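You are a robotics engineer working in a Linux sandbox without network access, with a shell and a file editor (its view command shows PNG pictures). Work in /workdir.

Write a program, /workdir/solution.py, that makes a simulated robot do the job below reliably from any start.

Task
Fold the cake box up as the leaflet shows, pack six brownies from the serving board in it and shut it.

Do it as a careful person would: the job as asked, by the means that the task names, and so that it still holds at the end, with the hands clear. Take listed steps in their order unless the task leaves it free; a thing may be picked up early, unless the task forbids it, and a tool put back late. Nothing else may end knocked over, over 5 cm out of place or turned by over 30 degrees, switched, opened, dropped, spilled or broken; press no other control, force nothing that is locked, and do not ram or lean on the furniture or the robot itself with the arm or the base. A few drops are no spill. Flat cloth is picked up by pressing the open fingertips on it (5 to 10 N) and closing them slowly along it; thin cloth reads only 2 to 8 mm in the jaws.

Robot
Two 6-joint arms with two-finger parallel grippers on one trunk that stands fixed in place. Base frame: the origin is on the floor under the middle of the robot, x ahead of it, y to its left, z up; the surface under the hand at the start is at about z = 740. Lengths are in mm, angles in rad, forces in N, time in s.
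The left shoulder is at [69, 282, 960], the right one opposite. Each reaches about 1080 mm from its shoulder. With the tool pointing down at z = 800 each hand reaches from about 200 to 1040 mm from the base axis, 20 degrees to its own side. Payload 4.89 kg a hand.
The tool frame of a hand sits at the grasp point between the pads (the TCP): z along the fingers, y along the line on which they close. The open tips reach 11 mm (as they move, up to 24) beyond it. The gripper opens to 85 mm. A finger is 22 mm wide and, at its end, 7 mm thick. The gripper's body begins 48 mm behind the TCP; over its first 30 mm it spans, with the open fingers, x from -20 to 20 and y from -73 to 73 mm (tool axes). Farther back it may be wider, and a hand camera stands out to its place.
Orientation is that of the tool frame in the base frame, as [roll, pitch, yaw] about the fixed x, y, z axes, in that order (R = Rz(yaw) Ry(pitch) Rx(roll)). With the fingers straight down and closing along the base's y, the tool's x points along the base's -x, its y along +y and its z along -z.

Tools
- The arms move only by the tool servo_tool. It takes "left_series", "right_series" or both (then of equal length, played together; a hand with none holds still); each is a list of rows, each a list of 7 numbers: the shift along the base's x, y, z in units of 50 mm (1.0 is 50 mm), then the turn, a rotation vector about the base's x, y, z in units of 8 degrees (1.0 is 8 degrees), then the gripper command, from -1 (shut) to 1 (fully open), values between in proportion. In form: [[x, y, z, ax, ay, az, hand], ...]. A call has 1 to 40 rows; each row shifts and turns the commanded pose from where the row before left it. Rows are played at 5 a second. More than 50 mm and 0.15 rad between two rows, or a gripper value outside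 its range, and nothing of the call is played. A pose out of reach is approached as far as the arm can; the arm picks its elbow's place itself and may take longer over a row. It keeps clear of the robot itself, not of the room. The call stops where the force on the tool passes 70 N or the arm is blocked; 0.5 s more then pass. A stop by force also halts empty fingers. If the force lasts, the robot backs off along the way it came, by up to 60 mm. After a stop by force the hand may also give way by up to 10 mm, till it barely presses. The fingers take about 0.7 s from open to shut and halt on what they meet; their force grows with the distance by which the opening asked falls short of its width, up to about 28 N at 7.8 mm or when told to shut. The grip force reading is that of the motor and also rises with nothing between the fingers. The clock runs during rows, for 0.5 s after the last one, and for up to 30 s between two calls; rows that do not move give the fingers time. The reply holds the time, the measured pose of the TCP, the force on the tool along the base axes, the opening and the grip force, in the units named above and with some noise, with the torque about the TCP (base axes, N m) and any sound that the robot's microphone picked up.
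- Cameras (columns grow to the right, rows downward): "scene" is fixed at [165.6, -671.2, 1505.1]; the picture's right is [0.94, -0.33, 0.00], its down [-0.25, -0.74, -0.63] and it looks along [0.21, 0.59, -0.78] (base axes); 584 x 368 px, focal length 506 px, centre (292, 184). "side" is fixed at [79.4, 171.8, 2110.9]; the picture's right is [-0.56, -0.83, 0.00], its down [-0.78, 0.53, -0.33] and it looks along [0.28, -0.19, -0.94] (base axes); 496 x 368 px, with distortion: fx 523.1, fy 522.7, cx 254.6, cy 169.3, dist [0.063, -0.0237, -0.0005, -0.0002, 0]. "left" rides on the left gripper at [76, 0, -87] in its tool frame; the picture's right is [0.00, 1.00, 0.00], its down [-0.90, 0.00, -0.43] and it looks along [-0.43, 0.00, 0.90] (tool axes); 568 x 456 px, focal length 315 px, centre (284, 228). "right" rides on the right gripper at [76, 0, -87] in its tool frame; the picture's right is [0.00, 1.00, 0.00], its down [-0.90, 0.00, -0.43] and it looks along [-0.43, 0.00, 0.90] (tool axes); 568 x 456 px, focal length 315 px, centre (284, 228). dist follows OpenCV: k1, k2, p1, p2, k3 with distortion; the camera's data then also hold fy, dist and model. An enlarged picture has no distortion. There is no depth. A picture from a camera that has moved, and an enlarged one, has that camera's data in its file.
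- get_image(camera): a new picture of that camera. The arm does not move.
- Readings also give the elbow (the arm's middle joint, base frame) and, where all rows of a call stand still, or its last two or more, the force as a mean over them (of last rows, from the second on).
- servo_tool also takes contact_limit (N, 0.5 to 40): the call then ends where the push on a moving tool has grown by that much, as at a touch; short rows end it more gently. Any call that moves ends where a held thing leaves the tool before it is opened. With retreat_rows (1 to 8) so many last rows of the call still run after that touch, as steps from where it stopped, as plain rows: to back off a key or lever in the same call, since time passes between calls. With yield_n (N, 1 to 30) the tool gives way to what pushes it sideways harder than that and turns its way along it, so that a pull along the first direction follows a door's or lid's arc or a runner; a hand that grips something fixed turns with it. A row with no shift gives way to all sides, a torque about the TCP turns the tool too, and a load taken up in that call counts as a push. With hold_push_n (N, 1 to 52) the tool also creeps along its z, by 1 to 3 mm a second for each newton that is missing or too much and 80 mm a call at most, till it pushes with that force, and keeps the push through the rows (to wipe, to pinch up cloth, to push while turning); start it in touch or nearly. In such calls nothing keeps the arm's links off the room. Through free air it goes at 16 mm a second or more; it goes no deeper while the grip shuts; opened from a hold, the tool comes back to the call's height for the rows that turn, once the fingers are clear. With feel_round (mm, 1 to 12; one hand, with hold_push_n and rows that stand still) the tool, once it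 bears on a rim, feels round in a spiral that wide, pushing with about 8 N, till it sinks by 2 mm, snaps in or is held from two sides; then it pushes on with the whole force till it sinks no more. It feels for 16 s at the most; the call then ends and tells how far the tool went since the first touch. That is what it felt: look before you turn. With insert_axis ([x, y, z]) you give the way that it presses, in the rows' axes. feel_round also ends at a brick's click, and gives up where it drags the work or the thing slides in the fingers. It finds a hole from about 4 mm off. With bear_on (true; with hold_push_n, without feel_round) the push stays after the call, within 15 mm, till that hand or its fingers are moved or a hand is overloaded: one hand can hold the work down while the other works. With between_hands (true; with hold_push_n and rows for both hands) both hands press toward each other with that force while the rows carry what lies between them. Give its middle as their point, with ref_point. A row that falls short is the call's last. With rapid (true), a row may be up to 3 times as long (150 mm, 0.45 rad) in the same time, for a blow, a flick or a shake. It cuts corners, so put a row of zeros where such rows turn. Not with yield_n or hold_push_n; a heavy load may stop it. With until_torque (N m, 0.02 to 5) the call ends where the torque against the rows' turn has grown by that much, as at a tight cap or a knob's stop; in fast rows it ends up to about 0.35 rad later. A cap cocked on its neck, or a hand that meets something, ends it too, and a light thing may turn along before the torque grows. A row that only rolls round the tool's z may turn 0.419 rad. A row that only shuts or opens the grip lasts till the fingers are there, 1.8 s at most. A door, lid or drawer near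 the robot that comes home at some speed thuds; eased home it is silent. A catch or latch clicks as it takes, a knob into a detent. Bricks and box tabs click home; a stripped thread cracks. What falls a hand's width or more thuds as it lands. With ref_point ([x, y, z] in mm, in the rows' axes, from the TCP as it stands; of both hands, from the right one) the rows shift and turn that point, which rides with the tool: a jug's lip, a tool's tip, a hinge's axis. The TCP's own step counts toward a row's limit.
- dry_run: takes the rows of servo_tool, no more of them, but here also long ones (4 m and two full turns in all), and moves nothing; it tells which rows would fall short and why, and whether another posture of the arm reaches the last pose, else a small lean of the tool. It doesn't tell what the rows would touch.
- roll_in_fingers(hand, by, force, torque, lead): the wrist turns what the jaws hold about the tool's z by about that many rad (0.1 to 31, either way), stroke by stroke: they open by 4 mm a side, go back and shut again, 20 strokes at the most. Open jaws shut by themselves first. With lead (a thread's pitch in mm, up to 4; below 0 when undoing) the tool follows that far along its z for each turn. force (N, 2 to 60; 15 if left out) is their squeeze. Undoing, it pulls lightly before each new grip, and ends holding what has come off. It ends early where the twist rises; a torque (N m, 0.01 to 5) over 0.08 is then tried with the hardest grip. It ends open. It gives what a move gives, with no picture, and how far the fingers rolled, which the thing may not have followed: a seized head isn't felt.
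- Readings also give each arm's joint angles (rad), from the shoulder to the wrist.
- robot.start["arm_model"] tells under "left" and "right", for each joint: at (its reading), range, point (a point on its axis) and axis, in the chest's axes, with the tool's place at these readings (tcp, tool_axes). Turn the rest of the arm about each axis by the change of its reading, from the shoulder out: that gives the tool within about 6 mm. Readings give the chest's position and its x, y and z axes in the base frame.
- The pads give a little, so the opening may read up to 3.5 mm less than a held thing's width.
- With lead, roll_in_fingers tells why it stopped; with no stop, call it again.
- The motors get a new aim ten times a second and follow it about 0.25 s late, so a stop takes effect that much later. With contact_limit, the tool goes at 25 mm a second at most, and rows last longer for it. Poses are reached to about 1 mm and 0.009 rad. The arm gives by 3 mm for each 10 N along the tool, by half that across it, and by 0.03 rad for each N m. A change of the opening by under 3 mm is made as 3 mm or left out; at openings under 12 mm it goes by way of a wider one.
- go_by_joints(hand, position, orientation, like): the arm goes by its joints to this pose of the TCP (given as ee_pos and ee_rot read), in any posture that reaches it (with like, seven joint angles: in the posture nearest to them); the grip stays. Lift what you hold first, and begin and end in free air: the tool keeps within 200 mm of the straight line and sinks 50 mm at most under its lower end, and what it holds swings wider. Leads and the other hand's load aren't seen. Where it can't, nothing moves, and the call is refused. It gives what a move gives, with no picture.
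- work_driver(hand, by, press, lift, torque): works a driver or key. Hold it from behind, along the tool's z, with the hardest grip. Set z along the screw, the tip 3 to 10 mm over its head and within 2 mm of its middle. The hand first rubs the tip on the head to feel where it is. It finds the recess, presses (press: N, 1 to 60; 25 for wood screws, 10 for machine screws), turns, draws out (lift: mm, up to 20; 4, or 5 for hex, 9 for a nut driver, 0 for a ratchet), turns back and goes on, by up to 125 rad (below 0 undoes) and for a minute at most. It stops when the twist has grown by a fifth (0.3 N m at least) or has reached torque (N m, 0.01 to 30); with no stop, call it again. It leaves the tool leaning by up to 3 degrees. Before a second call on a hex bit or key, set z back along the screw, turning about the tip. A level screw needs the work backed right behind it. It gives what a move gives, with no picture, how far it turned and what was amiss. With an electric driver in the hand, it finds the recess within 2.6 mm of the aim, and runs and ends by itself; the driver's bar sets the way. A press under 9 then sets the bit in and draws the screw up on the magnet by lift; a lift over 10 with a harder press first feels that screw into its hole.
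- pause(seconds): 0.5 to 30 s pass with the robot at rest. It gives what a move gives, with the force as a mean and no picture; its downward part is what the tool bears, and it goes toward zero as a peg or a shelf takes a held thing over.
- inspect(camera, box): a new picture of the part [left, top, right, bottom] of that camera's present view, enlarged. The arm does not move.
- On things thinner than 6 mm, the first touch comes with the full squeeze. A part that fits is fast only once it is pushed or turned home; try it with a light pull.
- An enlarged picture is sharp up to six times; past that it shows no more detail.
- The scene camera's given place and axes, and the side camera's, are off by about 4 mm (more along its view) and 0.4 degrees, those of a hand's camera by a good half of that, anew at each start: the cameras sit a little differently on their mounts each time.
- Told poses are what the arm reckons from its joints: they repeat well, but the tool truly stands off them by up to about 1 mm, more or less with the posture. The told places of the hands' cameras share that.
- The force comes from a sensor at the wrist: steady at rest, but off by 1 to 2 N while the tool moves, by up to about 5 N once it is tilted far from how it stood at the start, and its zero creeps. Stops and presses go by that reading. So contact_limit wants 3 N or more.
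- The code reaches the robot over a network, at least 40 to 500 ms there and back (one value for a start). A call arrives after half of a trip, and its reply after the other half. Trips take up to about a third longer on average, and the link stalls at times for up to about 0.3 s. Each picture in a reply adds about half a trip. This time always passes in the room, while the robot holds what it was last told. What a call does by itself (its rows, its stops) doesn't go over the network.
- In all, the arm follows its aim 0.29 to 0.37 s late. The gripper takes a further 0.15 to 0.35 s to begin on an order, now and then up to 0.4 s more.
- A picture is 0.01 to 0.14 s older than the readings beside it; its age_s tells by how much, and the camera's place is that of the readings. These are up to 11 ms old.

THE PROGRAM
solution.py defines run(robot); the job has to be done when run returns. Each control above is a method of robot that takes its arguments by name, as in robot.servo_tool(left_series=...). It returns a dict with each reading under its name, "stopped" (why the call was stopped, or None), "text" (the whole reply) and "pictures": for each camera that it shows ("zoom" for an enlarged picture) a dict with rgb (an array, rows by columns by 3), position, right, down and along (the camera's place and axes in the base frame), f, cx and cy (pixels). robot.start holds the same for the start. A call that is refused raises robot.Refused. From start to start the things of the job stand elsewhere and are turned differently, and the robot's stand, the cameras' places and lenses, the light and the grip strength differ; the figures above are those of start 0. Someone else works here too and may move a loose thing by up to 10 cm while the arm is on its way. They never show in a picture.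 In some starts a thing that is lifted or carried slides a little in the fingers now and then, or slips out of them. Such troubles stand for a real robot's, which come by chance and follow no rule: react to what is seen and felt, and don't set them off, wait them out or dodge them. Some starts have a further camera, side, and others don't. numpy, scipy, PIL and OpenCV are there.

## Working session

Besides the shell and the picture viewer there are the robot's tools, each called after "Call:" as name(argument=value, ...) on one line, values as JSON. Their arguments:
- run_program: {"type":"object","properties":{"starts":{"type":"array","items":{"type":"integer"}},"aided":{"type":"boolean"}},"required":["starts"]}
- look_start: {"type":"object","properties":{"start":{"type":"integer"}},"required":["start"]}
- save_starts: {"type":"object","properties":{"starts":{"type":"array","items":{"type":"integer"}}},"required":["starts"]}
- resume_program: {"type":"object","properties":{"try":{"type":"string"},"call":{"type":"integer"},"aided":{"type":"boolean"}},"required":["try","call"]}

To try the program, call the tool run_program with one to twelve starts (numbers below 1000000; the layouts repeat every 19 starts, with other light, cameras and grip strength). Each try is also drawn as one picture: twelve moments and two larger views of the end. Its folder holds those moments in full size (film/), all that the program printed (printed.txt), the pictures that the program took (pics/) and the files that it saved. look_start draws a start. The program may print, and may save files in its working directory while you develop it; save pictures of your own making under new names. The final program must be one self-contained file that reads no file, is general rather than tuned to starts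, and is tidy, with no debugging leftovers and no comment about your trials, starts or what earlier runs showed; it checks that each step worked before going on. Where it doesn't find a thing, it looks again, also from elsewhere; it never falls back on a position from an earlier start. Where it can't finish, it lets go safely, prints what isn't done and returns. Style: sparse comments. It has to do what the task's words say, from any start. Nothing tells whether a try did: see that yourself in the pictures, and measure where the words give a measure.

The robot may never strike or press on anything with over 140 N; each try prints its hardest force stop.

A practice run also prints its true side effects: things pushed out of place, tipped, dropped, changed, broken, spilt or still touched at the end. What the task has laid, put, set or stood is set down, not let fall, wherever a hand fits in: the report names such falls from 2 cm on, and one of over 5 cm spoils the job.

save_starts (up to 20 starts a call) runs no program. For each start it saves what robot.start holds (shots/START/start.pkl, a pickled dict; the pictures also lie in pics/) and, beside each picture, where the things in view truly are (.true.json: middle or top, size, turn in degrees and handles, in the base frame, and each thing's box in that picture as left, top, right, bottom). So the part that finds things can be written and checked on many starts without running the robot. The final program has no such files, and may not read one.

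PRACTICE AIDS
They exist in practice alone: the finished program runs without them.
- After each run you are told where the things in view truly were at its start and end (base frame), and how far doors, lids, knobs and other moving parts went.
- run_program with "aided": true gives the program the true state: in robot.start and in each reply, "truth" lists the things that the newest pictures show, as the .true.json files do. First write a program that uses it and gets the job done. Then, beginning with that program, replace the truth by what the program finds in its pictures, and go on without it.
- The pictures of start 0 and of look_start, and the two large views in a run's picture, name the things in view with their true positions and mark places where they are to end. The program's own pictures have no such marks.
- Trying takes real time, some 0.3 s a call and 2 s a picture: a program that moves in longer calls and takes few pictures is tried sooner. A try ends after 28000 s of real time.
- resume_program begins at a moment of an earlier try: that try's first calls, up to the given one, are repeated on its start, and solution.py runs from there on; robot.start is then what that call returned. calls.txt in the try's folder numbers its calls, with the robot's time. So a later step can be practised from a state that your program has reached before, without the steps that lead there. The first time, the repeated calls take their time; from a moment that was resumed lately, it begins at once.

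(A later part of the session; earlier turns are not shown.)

```bash
cd /workdir; tail -c +29001 dev/p2.py
```

```text
st=3)
        hand.move(hand.offset(UP * 60), step=20)

    def lay_flat(self, hand, lean, place, vacant):
        """Set the held brownie on the board, turned so far that it settles on its broad face."""
        def way(turn):
            goal = Frame(*vacant.origin[:2], self.board.heading + turn, self.board.side)
            return [place.grip(69, opening, lean), goal.grip(69, opening, lean),
                    *(goal.pose([0, 0, z], opening, lean - 55, NEAR) for z in (69, 20))]

        opening = hand.aim[2]
        *above, down = max(map(way, (90, -90)), key=hand.ease)
        hand.move(*above, step=20)
        hand.move(down, step=3, contact_limit=3)
        hand.move(hand.offset(0, 46), rest=3)
        hand.move(hand.offset(UP * 90), step=20)

    def loose_brownies(self, view):
        """The brownies in a view that are neither packed nor among other people's things."""
        def loose(brownie):
            x, y, _ = self.board.from_base(brownie.origin)
            gap = np.linalg.norm(self.box.from_base(brownie.origin)[:2] - np.array(self.SPOTS), axis=1).min()
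            return abs(y) < BOARD_LENGTH / 2 + 110 and x > -130 and (gap > 9 or brownie.stands)

        return list(filter(loose, find_brownies(view, self.floor)))

    def seek_brownies(self):
        middle = self.box.from_base(self.board.origin)[1]
        over_board = [(-135, middle + shift) for shift in (0, -150, 150)]
        for x, y in (*over_board, (30, -150), (130, 50), (30, 200)):
            hand = max((self.front, self.rear),
                       key=lambda hand: hand.ease([self.box.pose([x, y, 170])], self.rest_pose(hand.other)))
            self.step_aside(hand.other)
            found = self.loose_brownies(self.look(hand, y, x))
            if found:
                return found
        raise Stuck("no more brownies are to be seen")

    def pack(self):
        hand, waiting, vacant, misses = self.front, [], self.board, 0
        for attempt in range(20):
            view = self.locate(hand, RIM, (0, -30, 30)[misses % 3])
            strays = [brownie for brownie in self.loose_brownies(view) if brownie.level == CARD][:1]
            free = [spot for spot in self.SPOTS if not self.filled(view, spot) or any(
                np.linalg.norm(self.box.from_base(stray.origin)[:2] - spot) < 30 for stray in strays)]
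            if not free:
                return
            waiting = waiting or strays or self.seek_brownies()
            waiting.sort(key=lambda brownie: self.box.from_base(brownie.origin)[1])
            brownie = (strays or waiting)[0]
            waiting = [other for other in waiting if other is not brownie]
            if brownie.level == BOARD_HEIGHT:
                vacant = brownie
            hand, lean, place = self.plan_grip(brownie, waiting + find_brownies(view, self.floor),
                                               self.box.shifted(*free[0]))
            self.step_aside(hand.other)
            misses = max(0, attempt + len(free) - len(self.SPOTS))
            held = self.pick(hand, lean, place, brownie, BROWNIE - min(2.4, 1.5 + 0.3 * misses))
            if held and not brownie.stands:
                self.carry(hand, lean, *held, free[0])
                continue
            if held:
                self.lay_flat(hand, lean, held[0], vacant)
            waiting = []
        raise Stuck("not all brownies could be packed")

    def filled(self, view, spot):
        return Brownie(*self.box.to_base([*spot, 0])[:2], self.box.heading, CARD).share_seen(view) > 0.5

    def swing_lid(self):
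        """The rear hand swings the lid over till it stands ajar, while the front hand holds the box."""
        front, rear = self.front, self.rear
        self.hold_and_locate(front, RIM, (0, -77, -BACK, 42, 46), 25, look_at=60)
        lid = LidPlane(self.box)
        rear.travel(lid.finger((312, 40)), self.headroom)
        rear.move(*(lid.finger(polar(185, a) + (BACK_HINGE + 8 * a / 90, CARD / 2))
                    for a in range(10, 91, 4)), step=12)
        rear.move(*(lid.on_lid(a, 190 - a / 2, 8) for a in range(94, 123, 4)), step=8)
        rear.move(lid.on_lid(128, 120, 7, 20), lid.on_lid(134, 105, 6, 45), lid.on_lid(140, 88, 4, 70),
                  lid.on_lid(146, 72, 3, 82), lid.on_lid(149, 60, 2, 82), step=5)
        way_out = ((0, 0, 30), (0, -30, 38), (0, -60, 86))
        front.move(*(front.offset(self.box.axes @ shift) for shift in way_out), step=8)
        front.move(front.aim, rest=2)
        front.aim = (*front.measured(), 0)
        rear.move(lid.behind(156, 95), lid.behind(158, 87), step=3)

    def tuck_flap(self):
        """The front hand bends the flap in and presses the lid home."""
        hand, lid = self.front, LidPlane(self.box)
        for gap in (19, 17, 15):
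            hand.move(lid.on_corner(22, 35, off=50), lid.on_corner(22, 35, off=10), rest=2)
            idle = hand.force()
            hand.move(lid.on_corner(gap + 2, 35), lid.on_corner(gap + 1, 50), step=3)
            for stage in ((gap, 65, 26, 1), (gap, 80, 26, 2), (gap - 1, 100, 22, 4)):
                hand.move(lid.on_corner(*stage), step=2, rest=2)
            if (idle - hand.force()) @ self.box.axes[:, 1] > 1.5:
                break
        # The flap has to be well down inside the front wall before the finger lets it spring back.
        for stage in ((13, 103, 18, 5), (9, 103, 18, 5), (6.5, 97, 12, 5)):
            hand.move(lid.on_corner(*stage), step=2, rest=2)
        hand.move(lid.on_lid(176, 133, 1.5, 60, -5), step=1.5, rest=2)
        hand.move(lid.on_lid(180, 133, -0.5, 60, -5), step=2, rest=2)
        hand.move(hand.offset(UP * 42), step=4)
        hand.move(hand.offset(UP * 45), step=10)

    def lid_is_down(self):
        """From low in front, no brownie shows under the flap."""
        high, low = (self.box.pose([0, -140, z], 0, 42, -BACK) for z in (130, 70))
        self.front.move(high, low, rest=2)
        view = self.front.view()
        self.front.move(high)
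        return not any(self.filled(view, spot) for spot in self.SPOTS)

    def shut(self):
        self.swing_lid()
        for _ in range(3):
            self.tuck_flap()
            if self.lid_is_down():
                break
        self.rear.move(LidPlane(self.box).behind(158, 100), step=6)
        self.rear.move(self.rear.offset(UP * 80), step=6)
        self.step_aside(self.rear)
        if not self.is_shut():
            raise Stuck("the lid did not stay shut")

    def is_shut(self):
        """No brownie shows from above, and from behind the lid is seen to end short of the front wall."""
        view = self.look(self.front, 0)
        if any(self.filled(view, spot) for spot in self.SPOTS):
            return False
        self.step_aside(self.front)
        self.rear.travel(self.box.pose([-40, 150, 110], 0, 35), self.headroom)
        view = self.rear.view()
        self.step_aside(self.rear)
        lines = self.box.patch(np.arange(-70, 71, 4), np.arange(-92, -65), 43)
        profile = np.median(np.log(view.sample(view.rgb, lines)), 1)
        return np.abs(profile[3:] - profile[:-3]).max() > 0.18

    def steps(self):
        return [("finding the things", self.survey),
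                ("folding the sides", self.fold_sides),
                ("folding the ears", self.fold_ears),
                ("rolling the front wall", self.roll_front),
                ("folding the back wall", self.fold_back_wall),
                ("folding the lid's wings and flap", self.fold_lid),
                ("packing the brownies", self.pack),
                ("shutting the box", self.shut)]


def run(robot):
    job = Job(robot)
    steps = job.steps()
    for done, (_, step) in enumerate(steps):
        try:
            step()
        except (Stuck, robot.Refused) as trouble:
            for hand in job.hands:
                with suppress(Stuck, robot.Refused):
                    hand.withdraw()
            print(f"Stopped, as {trouble}. Not done: {', '.join(name for name, _ in steps[done:])}.")
            return
    print("The box is folded, packed with six brownies and shut.")
```

Call:
run_program(starts=[78,79,80,81,82,83])

```text
start 78: the program ran to its end; ended at 889 s after 355 calls; force stops 0; side effects: none; picture: runs/120_start78/film.png
truly, at the start (base frame, mm): cake box middle [568.0, 36.0, 741.0], turned 102.0 degrees; brownie middle [892.0, 58.0, 759.0], turned -134.0 degrees; cake box inside top [566.0, 36.0, 743.0], turned 102.0 degrees; brownie middle [791.0, -45.0, 759.0], turned -136.0 degrees; brownie middle [842.0, 7.0, 759.0], turned -141.0 degrees; brownie middle [734.0, -89.0, 759.0], turned -132.0 degrees; brownie middle [632.0, -191.0, 759.0], turned -135.0 degrees; brownie middle [683.0, -140.0, 759.0], turned -139.0 degrees; cake box right front ear middle [652.0, 157.0, 741.0], turned to 0.0 degrees (shut 90.0, open 0.0); cake box right side middle [547.0, 136.0, 741.0], turned to 0.0 degrees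 (shut 90.0, open 0.0); cake box inner wall middle [716.0, 67.0, 741.0], turned to -0.0 degrees (shut 90.0, open 0.0); cake box wall top middle [694.0, 63.0, 741.0], turned to -0.0 degrees (shut 90.0, open 0.0); cake box front wall middle [672.0, 58.0, 741.0], turned to -0.0 degrees (shut 90.0, open 0.0); cake box right back ear middle [444.0, 114.0, 741.0], turned to 0.0 degrees (shut 90.0, open 0.0); cake box left front ear middle [693.0, -40.0, 741.0], turned to -0.0 degrees (shut 90.0, open 0.0); serving board middle [764.0, -68.0, 744.0], turned -137.0 degrees
truly, at the end (base frame, mm): cake box middle [657.0, 101.0, 741.0], turned 134.0 degrees; brownie middle [647.0, 155.0, 754.0], turned -136.0 degrees; cake box inside top [656.0, 99.0, 743.0], turned 134.0 degrees; brownie middle [679.0, 122.0, 754.0], turned -136.0 degrees; brownie middle [712.0, 88.0, 754.0], turned -136.0 degrees; brownie middle [604.0, 113.0, 754.0], turned -136.0 degrees; brownie middle [635.0, 79.0, 754.0], turned -136.0 degrees; brownie middle [668.0, 46.0, 754.0], turned -136.0 degrees
truly, parts that move: cake box right front ear turns from 90 (shut) to 0 (open) degrees: 0 at the start, -53.8 to 156.3 on the way, 89.5 at the end; cake box right side turns from 90 (shut) to 0 (open) degrees: 0 at the start, 0 to 153.3 on the way, 89.2 at the end; cake box inner wall turns from 90 (shut) to 0 (open) degrees: -0 at the start, -2.4 to 103.6 on the way, 87.3 at the end; cake box wall top turns from 90 (shut) to 0 (open) degrees: -0 at the start, -0 to 102.8 on the way, 91.6 at the end; cake box front wall turns from 90 (shut) to 0 (open) degrees: -0 at the start, -0.1 to 90.7 on the way, 89.2 at the end; cake box right back ear turns from 90 (shut) to 0 (open) degrees: 0 at the start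, -53.7 to 159 on the way, 89.2 at the end; cake box left front ear turns from 90 (shut) to 0 (open) degrees: -0 at the start, -28.3 to 154 on the way, 89.5 at the end; cake box right lid wing turns from 90 (shut) to 0 (open) degrees: 0 at the start, 0 to 172 on the way, 92.1 at the end
The box is folded, packed with six brownies and shut.

start 79: the program ran to its end; ended at 922 s after 374 calls; force stops 0; side effects: none; picture: runs/120_start79/film.png
truly, at the start (base frame, mm): cake box middle [659.0, 134.0, 741.0], turned 113.0 degrees; brownie middle [728.0, -92.0, 759.0], turned -136.0 degrees; cake box inside top [658.0, 133.0, 743.0], turned 113.0 degrees; brownie middle [671.0, -136.0, 759.0], turned -132.0 degrees; brownie middle [779.0, -40.0, 759.0], turned -141.0 degrees; brownie middle [569.0, -238.0, 759.0], turned -135.0 degrees; brownie middle [620.0, -187.0, 759.0], turned -139.0 degrees; brownie middle [830.0, 11.0, 759.0], turned -134.0 degrees; cake box right back ear middle [523.0, 186.0, 741.0], turned to 0.0 degrees (shut 90.0, open 0.0); cake box right side middle [620.0, 227.0, 741.0], turned to 0.0 degrees (shut 90.0, open 0.0); cake box right lid wing middle [430.0, 137.0, 741.0], turned to 0.0 degrees (shut 90.0, open 0.0); cake box back wall middle [562.0, 93.0, 741.0], turned to -0.0 degrees (shut 90.0, open 0.0); cake box lid middle [469.0, 53.0, 741.0], turned to 0.0 degrees (shut 90.0, open 0.0); cake box right front ear middle [719.0, 269.0, 741.0], turned to 0.0 degrees (shut 90.0, open 0.0); cake box left back ear middle [602.0, 0.0, 741.0], turned to 0.0 degrees (shut 90.0, open 0.0); cake box left lid wing middle [502.0, -32.0, 741.0], turned to 0.0 degrees (shut 90.0, open 0.0)
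truly, at the end (base frame, mm): cake box middle [653.0, 109.0, 741.0], turned 135.0 degrees; brownie middle [641.0, 163.0, 754.0], turned -135.0 degrees; cake box inside top [651.0, 108.0, 743.0], turned 135.0 degrees; brownie middle [674.0, 131.0, 754.0], turned -135.0 degrees; brownie middle [706.0, 98.0, 754.0], turned -135.0 degrees; brownie middle [598.0, 120.0, 754.0], turned -135.0 degrees; brownie middle [630.0, 86.0, 754.0], turned -135.0 degrees; brownie middle [662.0, 53.0, 754.0], turned -135.0 degrees
truly, parts that move: cake box right back ear turns from 90 (shut) to 0 (open) degrees: 0 at the start, -46.8 to 157.1 on the way, 89.2 at the end; cake box right side turns from 90 (shut) to 0 (open) degrees: 0 at the start, 0 to 151.3 on the way, 89.2 at the end; cake box right lid wing turns from 90 (shut) to 0 (open) degrees: 0 at the start, 0 to 172 on the way, 92.2 at the end; cake box back wall turns from 90 (shut) to 0 (open) degrees: -0 at the start, -0.1 to 90.6 on the way, 86.8 at the end; cake box lid turns from 90 (shut) to 0 (open) degrees: 0 at the start, -0.6 to 93.9 on the way, 93.9 at the end; cake box right front ear turns from 90 (shut) to 0 (open) degrees: 0 at the start, -46.8 to 158.6 on the way, 89.5 at the end; cake box left back ear turns from 90 (shut) to 0 (open) degrees: 0 at the start, -25.7 to 157 on the way, 89.2 at the end; cake box left lid wing turns from 90 (shut) to 0 (open) degrees: 0 at the start, 0 to 172 on the way, 92.5 at the end
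The box is folded, packed with six brownies and shut.

start 80: the program ran to its end; ended at 1000 s after 381 calls; force stops 0; side effects: none; picture: runs/120_start80/film.png
truly, at the start (base frame, mm): cake box middle [506.0, -77.0, 741.0], turned 174.0 degrees; brownie middle [724.0, 91.0, 759.0], turned -87.0 degrees; cake box inside top [506.0, -79.0, 743.0], turned 174.0 degrees; brownie middle [760.0, -194.0, 759.0], turned -81.0 degrees; brownie middle [735.0, 20.0, 759.0], turned -82.0 degrees; brownie middle [713.0, 163.0, 759.0], turned -80.0 degrees; brownie middle [738.0, -52.0, 759.0], turned -78.0 degrees; brownie middle [749.0, -123.0, 759.0], turned -85.0 degrees; cake box left lid wing middle [577.0, -295.0, 741.0], turned to 0.0 degrees (shut 90.0, open 0.0); cake box lid middle [486.0, -284.0, 741.0], turned to 0.0 degrees (shut 90.0, open 0.0); cake box inner wall middle [521.0, 74.0, 741.0], turned to 0.0 degrees (shut 90.0, open 0.0); cake box left back ear middle [596.0, -192.0, 741.0], turned to 0.0 degrees (shut 90.0, open 0.0); cake box wall top middle [519.0, 51.0, 741.0], turned to 0.0 degrees (shut 90.0, open 0.0); cake box lid flap middle [476.0, -380.0, 741.0], turned to 0.0 degrees (shut 90.0, open 0.0); cake box back wall middle [496.0, -183.0, 741.0], turned to -0.0 degrees (shut 90.0, open 0.0); cake box left front ear middle [617.0, 20.0, 741.0], turned to 0.0 degrees (shut 90.0, open 0.0)
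truly, at the end (base frame, mm): cake box middle [544.0, -24.0, 741.0], turned -171.0 degrees; brownie middle [494.0, -5.0, 754.0], turned -81.0 degrees; cake box inside top [544.0, -26.0, 743.0], turned -171.0 degrees; brownie middle [539.0, 4.0, 754.0], turned -81.0 degrees; brownie middle [584.0, 11.0, 754.0], turned -81.0 degrees; brownie middle [503.0, -64.0, 754.0], turned -81.0 degrees; brownie middle [594.0, -45.0, 754.0], turned -81.0 degrees; brownie middle [547.0, -52.0, 754.0], turned -81.0 degrees; wafer roll middle [694.0, 485.0, 762.0], turned 0.0 degrees; cake box right back ear middle [497.0, -116.0, 761.0], turned to 89.2 degrees (shut 90.0, open 0.0); snowman head middle [753.0, 413.0, 767.0], turned -90.0 degrees; cake box back wall middle [557.0, -111.0, 761.0], turned to 86.8 degrees (shut 90.0, open 0.0); cake box wall top middle [531.0, 58.0, 781.0], turned to 90.6 degrees (shut 90.0, open 0.0); snowman body middle [753.0, 463.0, 766.0], turned -90.0 degrees; cake box front wall middle [530.0, 62.0, 761.0], turned to 89.2 degrees (shut 90.0, open 0.0); cake box right front ear middle [474.0, 50.0, 761.0], turned to 89.5 degrees (shut 90.0, open 0.0)
truly, parts that move: cake box left lid wing turns from 90 (shut) to 0 (open) degrees: 0 at the start, 0 to 172 on the way, 93 at the end; cake box lid turns from 90 (shut) to 0 (open) degrees: 0 at the start, -0.7 to 94 on the way, 94 at the end; cake box inner wall turns from 90 (shut) to 0 (open) degrees: 0 at the start, -1.2 to 110.1 on the way, 88.3 at the end; cake box left back ear turns from 90 (shut) to 0 (open) degrees: 0 at the start, -35.6 to 153.8 on the way, 89.2 at the end; cake box wall top turns from 90 (shut) to 0 (open) degrees: 0 at the start, 0 to 108.1 on the way, 90.6 at the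 end; cake box lid flap turns from 90 (shut) to 0 (open) degrees: 0 at the start, 0 to 109.8 on the way, 85.3 at the end; cake box back wall turns from 90 (shut) to 0 (open) degrees: -0 at the start, -0.2 to 90.6 on the way, 86.8 at the end; cake box left front ear turns from 90 (shut) to 0 (open) degrees: 0 at the start, -35.7 to 156.1 on the way, 89.5 at the end
The box is folded, packed with six brownies and shut.

start 81: the program ran to its end; ended at 972 s after 354 calls; force stops 0; side effects: none; picture: runs/120_start81/film.png
truly, at the start (base frame, mm): cake box middle [694.0, 187.0, 741.0], turned 137.0 degrees; brownie middle [669.0, -123.0, 759.0], turned -137.0 degrees; cake box inside top [693.0, 186.0, 743.0], turned 137.0 degrees; brownie middle [821.0, 31.0, 759.0], turned -139.0 degrees; brownie middle [869.0, 84.0, 759.0], turned -132.0 degrees; brownie middle [620.0, -176.0, 759.0], turned -133.0 degrees; brownie middle [717.0, -69.0, 759.0], turned -130.0 degrees; brownie middle [772.0, -22.0, 759.0], turned -134.0 degrees; cake box right side middle [619.0, 256.0, 741.0], turned to 0.0 degrees (shut 90.0, open 0.0); cake box right back ear middle [548.0, 178.0, 741.0], turned to 0.0 degrees (shut 90.0, open 0.0); light switch rocker middle [907.0, -484.0, 1193.0], turned to 7.0 degrees (shut -7.0, open 7.0); cake box right front ear middle [692.0, 335.0, 741.0], turned to 0.0 degrees (shut 90.0, open 0.0); cake box back wall middle [622.0, 109.0, 741.0], turned to -0.0 degrees (shut 90.0, open 0.0); cake box right lid wing middle [484.0, 95.0, 741.0], turned to 0.0 degrees (shut 90.0, open 0.0); cake box front wall middle [766.0, 266.0, 741.0], turned to -0.0 degrees (shut 90.0, open 0.0); leaflet middle [877.0, -206.0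, 873.0], turned -147.0 degrees
truly, at the end (base frame, mm): cake box middle [646.0, 131.0, 741.0], turned 137.0 degrees; brownie middle [633.0, 183.0, 754.0], turned -133.0 degrees; cake box inside top [644.0, 129.0, 743.0], turned 137.0 degrees; brownie middle [666.0, 152.0, 754.0], turned -133.0 degrees; brownie middle [700.0, 122.0, 754.0], turned -133.0 degrees; brownie middle [591.0, 140.0, 754.0], turned -133.0 degrees; brownie middle [626.0, 108.0, 754.0], turned -133.0 degrees; brownie middle [659.0, 77.0, 754.0], turned -133.0 degrees; cake box right side middle [585.0, 186.0, 761.0], turned to 89.1 degrees (shut 90.0, open 0.0); cake box right front ear middle [660.0, 231.0, 761.0], turned to 89.5 degrees (shut 90.0, open 0.0); cake box right lid wing middle [586.0, 179.0, 765.0], turned to 92.6 degrees (shut 90.0, open 0.0)
truly, parts that move: cake box right side turns from 90 (shut) to 0 (open) degrees: 0 at the start, 0 to 149.8 on the way, 89.1 at the end; cake box right back ear turns from 90 (shut) to 0 (open) degrees: 0 at the start, -40.1 to 157.8 on the way, 89.2 at the end; light switch rocker turns from -7 (shut) to 7 (open) degrees: 7 at the start, 7 to 7 on the way, 7 at the end; cake box right front ear turns from 90 (shut) to 0 (open) degrees: 0 at the start, -40.2 to 156.5 on the way, 89.5 at the end; cake box back wall turns from 90 (shut) to 0 (open) degrees: -0 at the start, -0.1 to 90.6 on the way, 86.8 at the end; cake box right lid wing turns from 90 (shut) to 0 (open) degrees: 0 at the start, 0 to 172 on the way, 92.6 at the end; cake box front wall turns from 90 (shut) to 0 (open) degrees: -0 at the start, -0 to 90.7 on the way, 89.2 at the end; cake box lid turns from 90 (shut) to 0 (open) degrees: 0 at the start, -0.6 to 93.9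 on the way, 93.9 at the end
The box is folded, packed with six brownies and shut.

start 82: the program ran to its end; ended at 937 s after 373 calls; force stops 0; side effects: none; picture: runs/120_start82/film.png
truly, at the start (base frame, mm): cake box middle [414.0, 48.0, 741.0], turned 153.0 degrees; brownie middle [651.0, 30.0, 759.0], turned -86.0 degrees; cake box inside top [413.0, 46.0, 743.0], turned 153.0 degrees; brownie middle [644.0, 102.0, 759.0], turned -91.0 degrees; brownie middle [649.0, -42.0, 759.0], turned -82.0 degrees; brownie middle [636.0, 173.0, 759.0], turned -84.0 degrees; brownie middle [656.0, -114.0, 759.0], turned -89.0 degrees; brownie middle [664.0, -186.0, 759.0], turned -85.0 degrees; cake box left back ear middle [457.0, -92.0, 741.0], turned to 0.0 degrees (shut 90.0, open 0.0); cake box left lid wing middle [402.0, -181.0, 741.0], turned to 0.0 degrees (shut 90.0, open 0.0); cake box left side middle [505.0, 3.0, 741.0], turned to 0.0 degrees (shut 90.0, open 0.0); snowman head middle [653.0, 413.0, 767.0], turned -90.0 degrees; fir tree middle [749.0, 438.0, 790.0], turned -90.0 degrees; serving board middle [652.0, -6.0, 744.0], turned -87.0 degrees; snowman body middle [653.0, 463.0, 766.0], turned -90.0 degrees; fence panel middle [705.0, 438.0, 766.0], turned -90.0 degrees
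truly, at the end (base frame, mm): cake box middle [459.0, -8.0, 741.0], turned -175.0 degrees; brownie middle [410.0, 18.0, 754.0], turned -85.0 degrees; cake box inside top [459.0, -9.0, 743.0], turned -175.0 degrees; brownie middle [456.0, 22.0, 754.0], turned -85.0 degrees; brownie middle [501.0, 27.0, 754.0], turned -85.0 degrees; brownie middle [416.0, -41.0, 754.0], turned -85.0 degrees; brownie middle [462.0, -38.0, 754.0], turned -85.0 degrees; brownie middle [507.0, -34.0, 754.0], turned -85.0 degrees; snowman head middle [653.0, 413.0, 767.0], turned -90.0 degrees; wafer roll middle [595.0, 485.0, 762.0], turned 0.0 degrees; snowman body middle [653.0, 463.0, 766.0], turned -90.0 degrees; cake box wall top middle [451.0, 76.0, 780.0], turned to 91.9 degrees (shut 90.0, open 0.0); candy stick middle [653.0, 511.0, 776.0], turned -90.0 degrees; cake box back wall middle [467.0, -95.0, 761.0], turned to 86.8 degrees (shut 90.0, open 0.0); cake box right back ear middle [407.0, -96.0, 761.0], turned to 89.2 degrees (shut 90.0, open 0.0); cake box front wall middle [451.0, 79.0, 761.0], turned to 89.2 degrees (shut 90.0, open 0.0)
truly, parts that move: cake box left back ear turns from 90 (shut) to 0 (open) degrees: 0 at the start, -38 to 154.3 on the way, 89.2 at the end; cake box left lid wing turns from 90 (shut) to 0 (open) degrees: 0 at the start, 0 to 172 on the way, 92.6 at the end; cake box left side turns from 90 (shut) to 0 (open) degrees: 0 at the start, 0 to 149.1 on the way, 89.2 at the end; cake box back wall turns from 90 (shut) to 0 (open) degrees: -0 at the start, -0.1 to 90.6 on the way, 86.8 at the end; cake box lid turns from 90 (shut) to 0 (open) degrees: 0 at the start, -1.2 to 94.2 on the way, 94.2 at the end; cake box lid flap turns from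 90 (shut) to 0 (open) degrees: 0 at the start, 0 to 104.3 on the way, 85.1 at the end; cake box left front ear turns from 90 (shut) to 0 (open) degrees: -0 at the start, -38 to 153.3 on the way, 89.5 at the end; cake box wall top turns from 90 (shut) to 0 (open) degrees: 0 at the start, 0 to 106.3 on the way, 91.9 at the end
The box is folded, packed with six brownies and shut.

start 83: the program ran to its end; ended at 941 s after 354 calls; force stops 0; side effects: none; picture: runs/120_start83/film.png
truly, at the start (base frame, mm): cake box middle [604.0, 63.0, 742.0], turned -51.0 degrees; brownie middle [644.0, -217.0, 759.0], turned -133.0 degrees; cake box inside top [606.0, 64.0, 743.0], turned -51.0 degrees; brownie middle [599.0, -274.0, 759.0], turned -129.0 degrees; brownie middle [740.0, -110.0, 759.0], turned -130.0 degrees; brownie middle [830.0, 3.0, 759.0], turned -128.0 degrees; brownie middle [785.0, -54.0, 759.0], turned -135.0 degrees; brownie middle [689.0, -161.0, 759.0], turned -126.0 degrees; leaflet middle [821.0, -295.0, 873.0], turned -137.0 degrees; serving board middle [716.0, -137.0, 744.0], turned -131.0 degrees; cake box right front ear middle [585.0, -83.0, 742.0], turned to -0.0 degrees (shut 90.0, open 0.0); cake box left back ear middle [622.0, 208.0, 742.0], turned to 0.0 degrees (shut 90.0, open 0.0); cake box left side middle [540.0, 141.0, 742.0], turned to -0.0 degrees (shut 90.0, open 0.0); cake box back wall middle [687.0, 130.0, 742.0], turned to -0.1 degrees (shut 90.0, open 0.0); cake box left lid wing middle [709.0, 267.0, 741.0], turned to 0.0 degrees (shut 90.0, open 0.0); cake box right side middle [668.0, -15.0, 742.0], turned to -0.0 degrees (shut 90.0, open 0.0)
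truly, at the end (base frame, mm): cake box middle [566.0, -13.0, 741.0], turned -42.0 degrees; brownie middle [513.0, -3.0, 754.0], turned -132.0 degrees; cake box inside top [568.0, -11.0, 743.0], turned -42.0 degrees; brownie middle [547.0, -33.0, 754.0], turned -132.0 degrees; brownie middle [581.0, -64.0, 754.0], turned -132.0 degrees; brownie middle [554.0, 43.0, 754.0], turned -132.0 degrees; brownie middle [587.0, 13.0, 754.0], turned -132.0 degrees; brownie middle [621.0, -20.0, 754.0], turned -132.0 degrees; cake box right front ear middle [553.0, -113.0, 761.0], turned to 89.5 degrees (shut 90.0, open 0.0); cake box wall top middle [510.0, -75.0, 780.0], turned to 92.1 degrees (shut 90.0, open 0.0); cake box front wall middle [508.0, -77.0, 761.0], turned to 89.2 degrees (shut 90.0, open 0.0); cake box left back ear middle [578.0, 89.0, 761.0], turned to 89.2 degrees (shut 90.0, open 0.0); leaflet middle [821.0, -295.0, 873.0], turned -137.0 degrees; cake box inner wall middle [513.0, -72.0, 761.0], turned to 86.9 degrees (shut 90.0, open 0.0); cake box lid flap middle [516.0, -68.0, 763.0], turned to 85.3 degrees (shut 90.0, open 0.0)
truly, parts that move: cake box right front ear turns from 90 (shut) to 0 (open) degrees: -0 at the start, -66.3 to 158.3 on the way, 89.5 at the end; cake box left back ear turns from 90 (shut) to 0 (open) degrees: 0 at the start, -25.7 to 156 on the way, 89.2 at the end; cake box left side turns from 90 (shut) to 0 (open) degrees: -0 at the start, -0 to 145.5 on the way, 89.3 at the end; cake box back wall turns from 90 (shut) to 0 (open) degrees: -0.1 at the start, -0.2 to 90.6 on the way, 86.8 at the end; cake box left lid wing turns from 90 (shut) to 0 (open) degrees: 0 at the start, 0 to 172 on the way, 93.1 at the end;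 cake box right side turns from 90 (shut) to 0 (open) degrees: -0 at the start, -0 to 157 on the way, 89.3 at the end; cake box inner wall turns from 90 (shut) to 0 (open) degrees: 0 at the start, -1.3 to 110.4 on the way, 86.9 at the end; cake box wall top turns from 90 (shut) to 0 (open) degrees: 0 at the start, 0 to 101.9 on the way, 92.1 at the end
The box is folded, packed with six brownies and shut.
```

View /workdir/runs/120_start78/film.png

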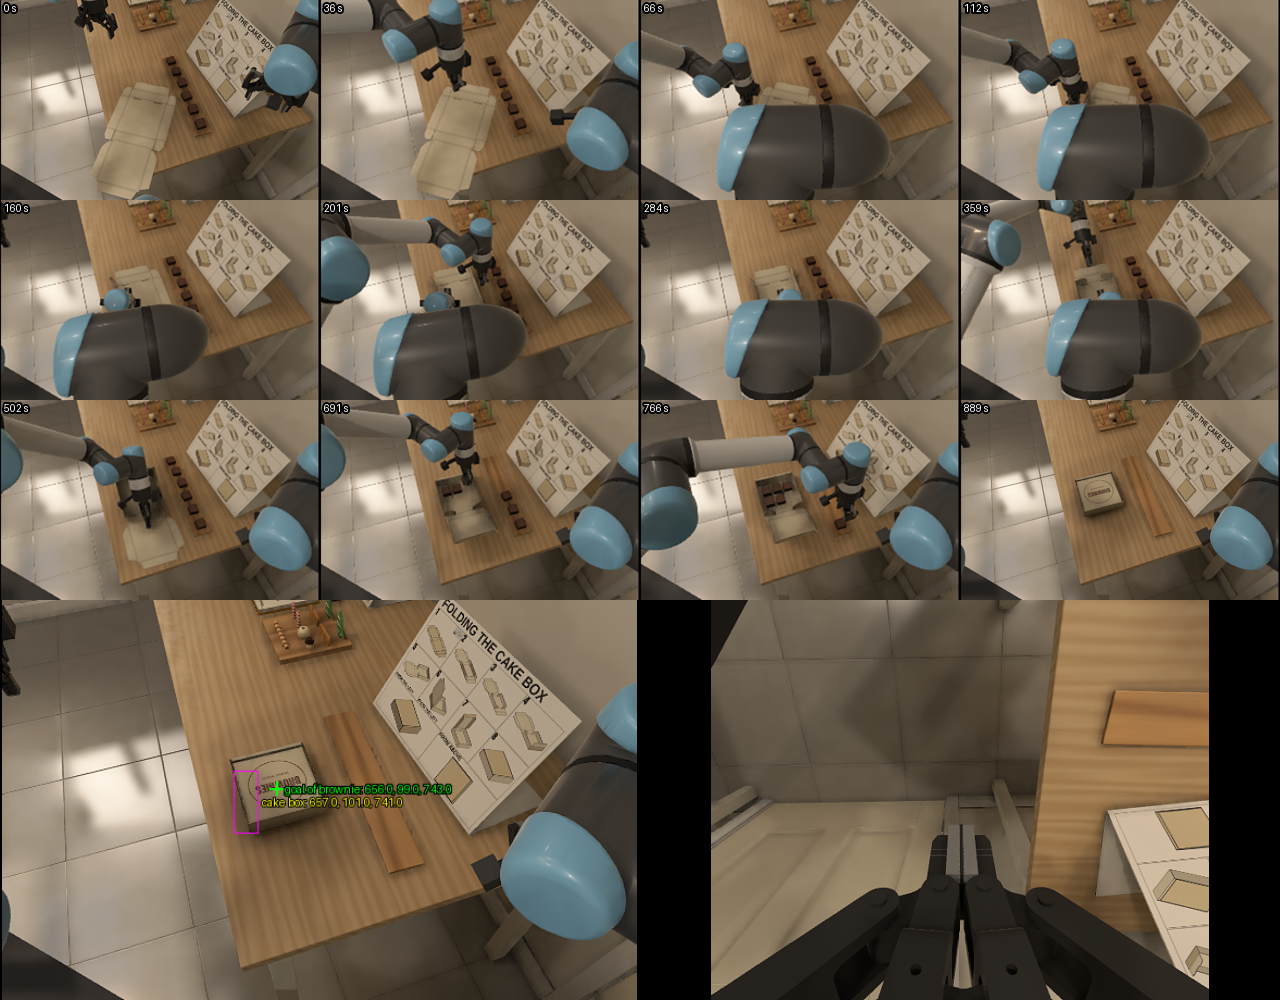

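```bash
cd /workdir; ls runs/120_start78 runs/120_start78/film; ls runs/120_start78/pics | tail -8; cat dev/mont.py
```

```text
runs/120_start78:
calls.txt
film
film.png
pics
printed.txt
solution.py

runs/120_start78/film:
00_0s.png
01_36s.png
02_66s.png
03_112s.png
04_160s.png
05_201s.png
06_284s.png
07_359s.png
08_502s.png
09_691s.png
10_766s.png
11_889s.png
370_right.json
370_right.png
396_left.json
396_left.png
402_left.json
402_left.png
405_right.json
405_right.png
import sys,cv2,numpy as np,glob,os
# usage: mont.py out cols width files...
out=sys.argv[1]; cols=int(sys.argv[2]); W=int(sys.argv[3]); fs=sys.argv[4:]
ims=[]
for f in fs:
    im=cv2.imread(f); h=int(W*0.75); s=min(W/im.shape[1],h/im.shape[0])
    im=cv2.resize(im,None,fx=s,fy=s,interpolation=cv2.INTER_AREA if s<1 else cv2.INTER_CUBIC)
    c=np.zeros((h,W,3),np.uint8); c[:im.shape[0],:im.shape[1]]=im[:h,:W]
    cv2.putText(c,os.path.basename(f)[:-4],(3,14),0,0.5,(0,255,255),1); ims.append(c)
while len(ims)%cols: ims.append(ims[0]*0)
cv2.imwrite(out,np.vstack([np.hstack(ims[i:i+cols]) for i in range(0,len(ims),cols)]))
```

```bash
cd /workdir; mkdir -p /tmp/ends; rm -f /tmp/ends/*; for d in runs/119_start7? runs/120_start*; do f=$(ls $d/pics/*.png | tail -1); cp $f /tmp/ends/$(basename $d).png; done; python dev/mont.py /tmp/ends.png 4 400 /tmp/ends/*.png
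```

```text
(no output)
```

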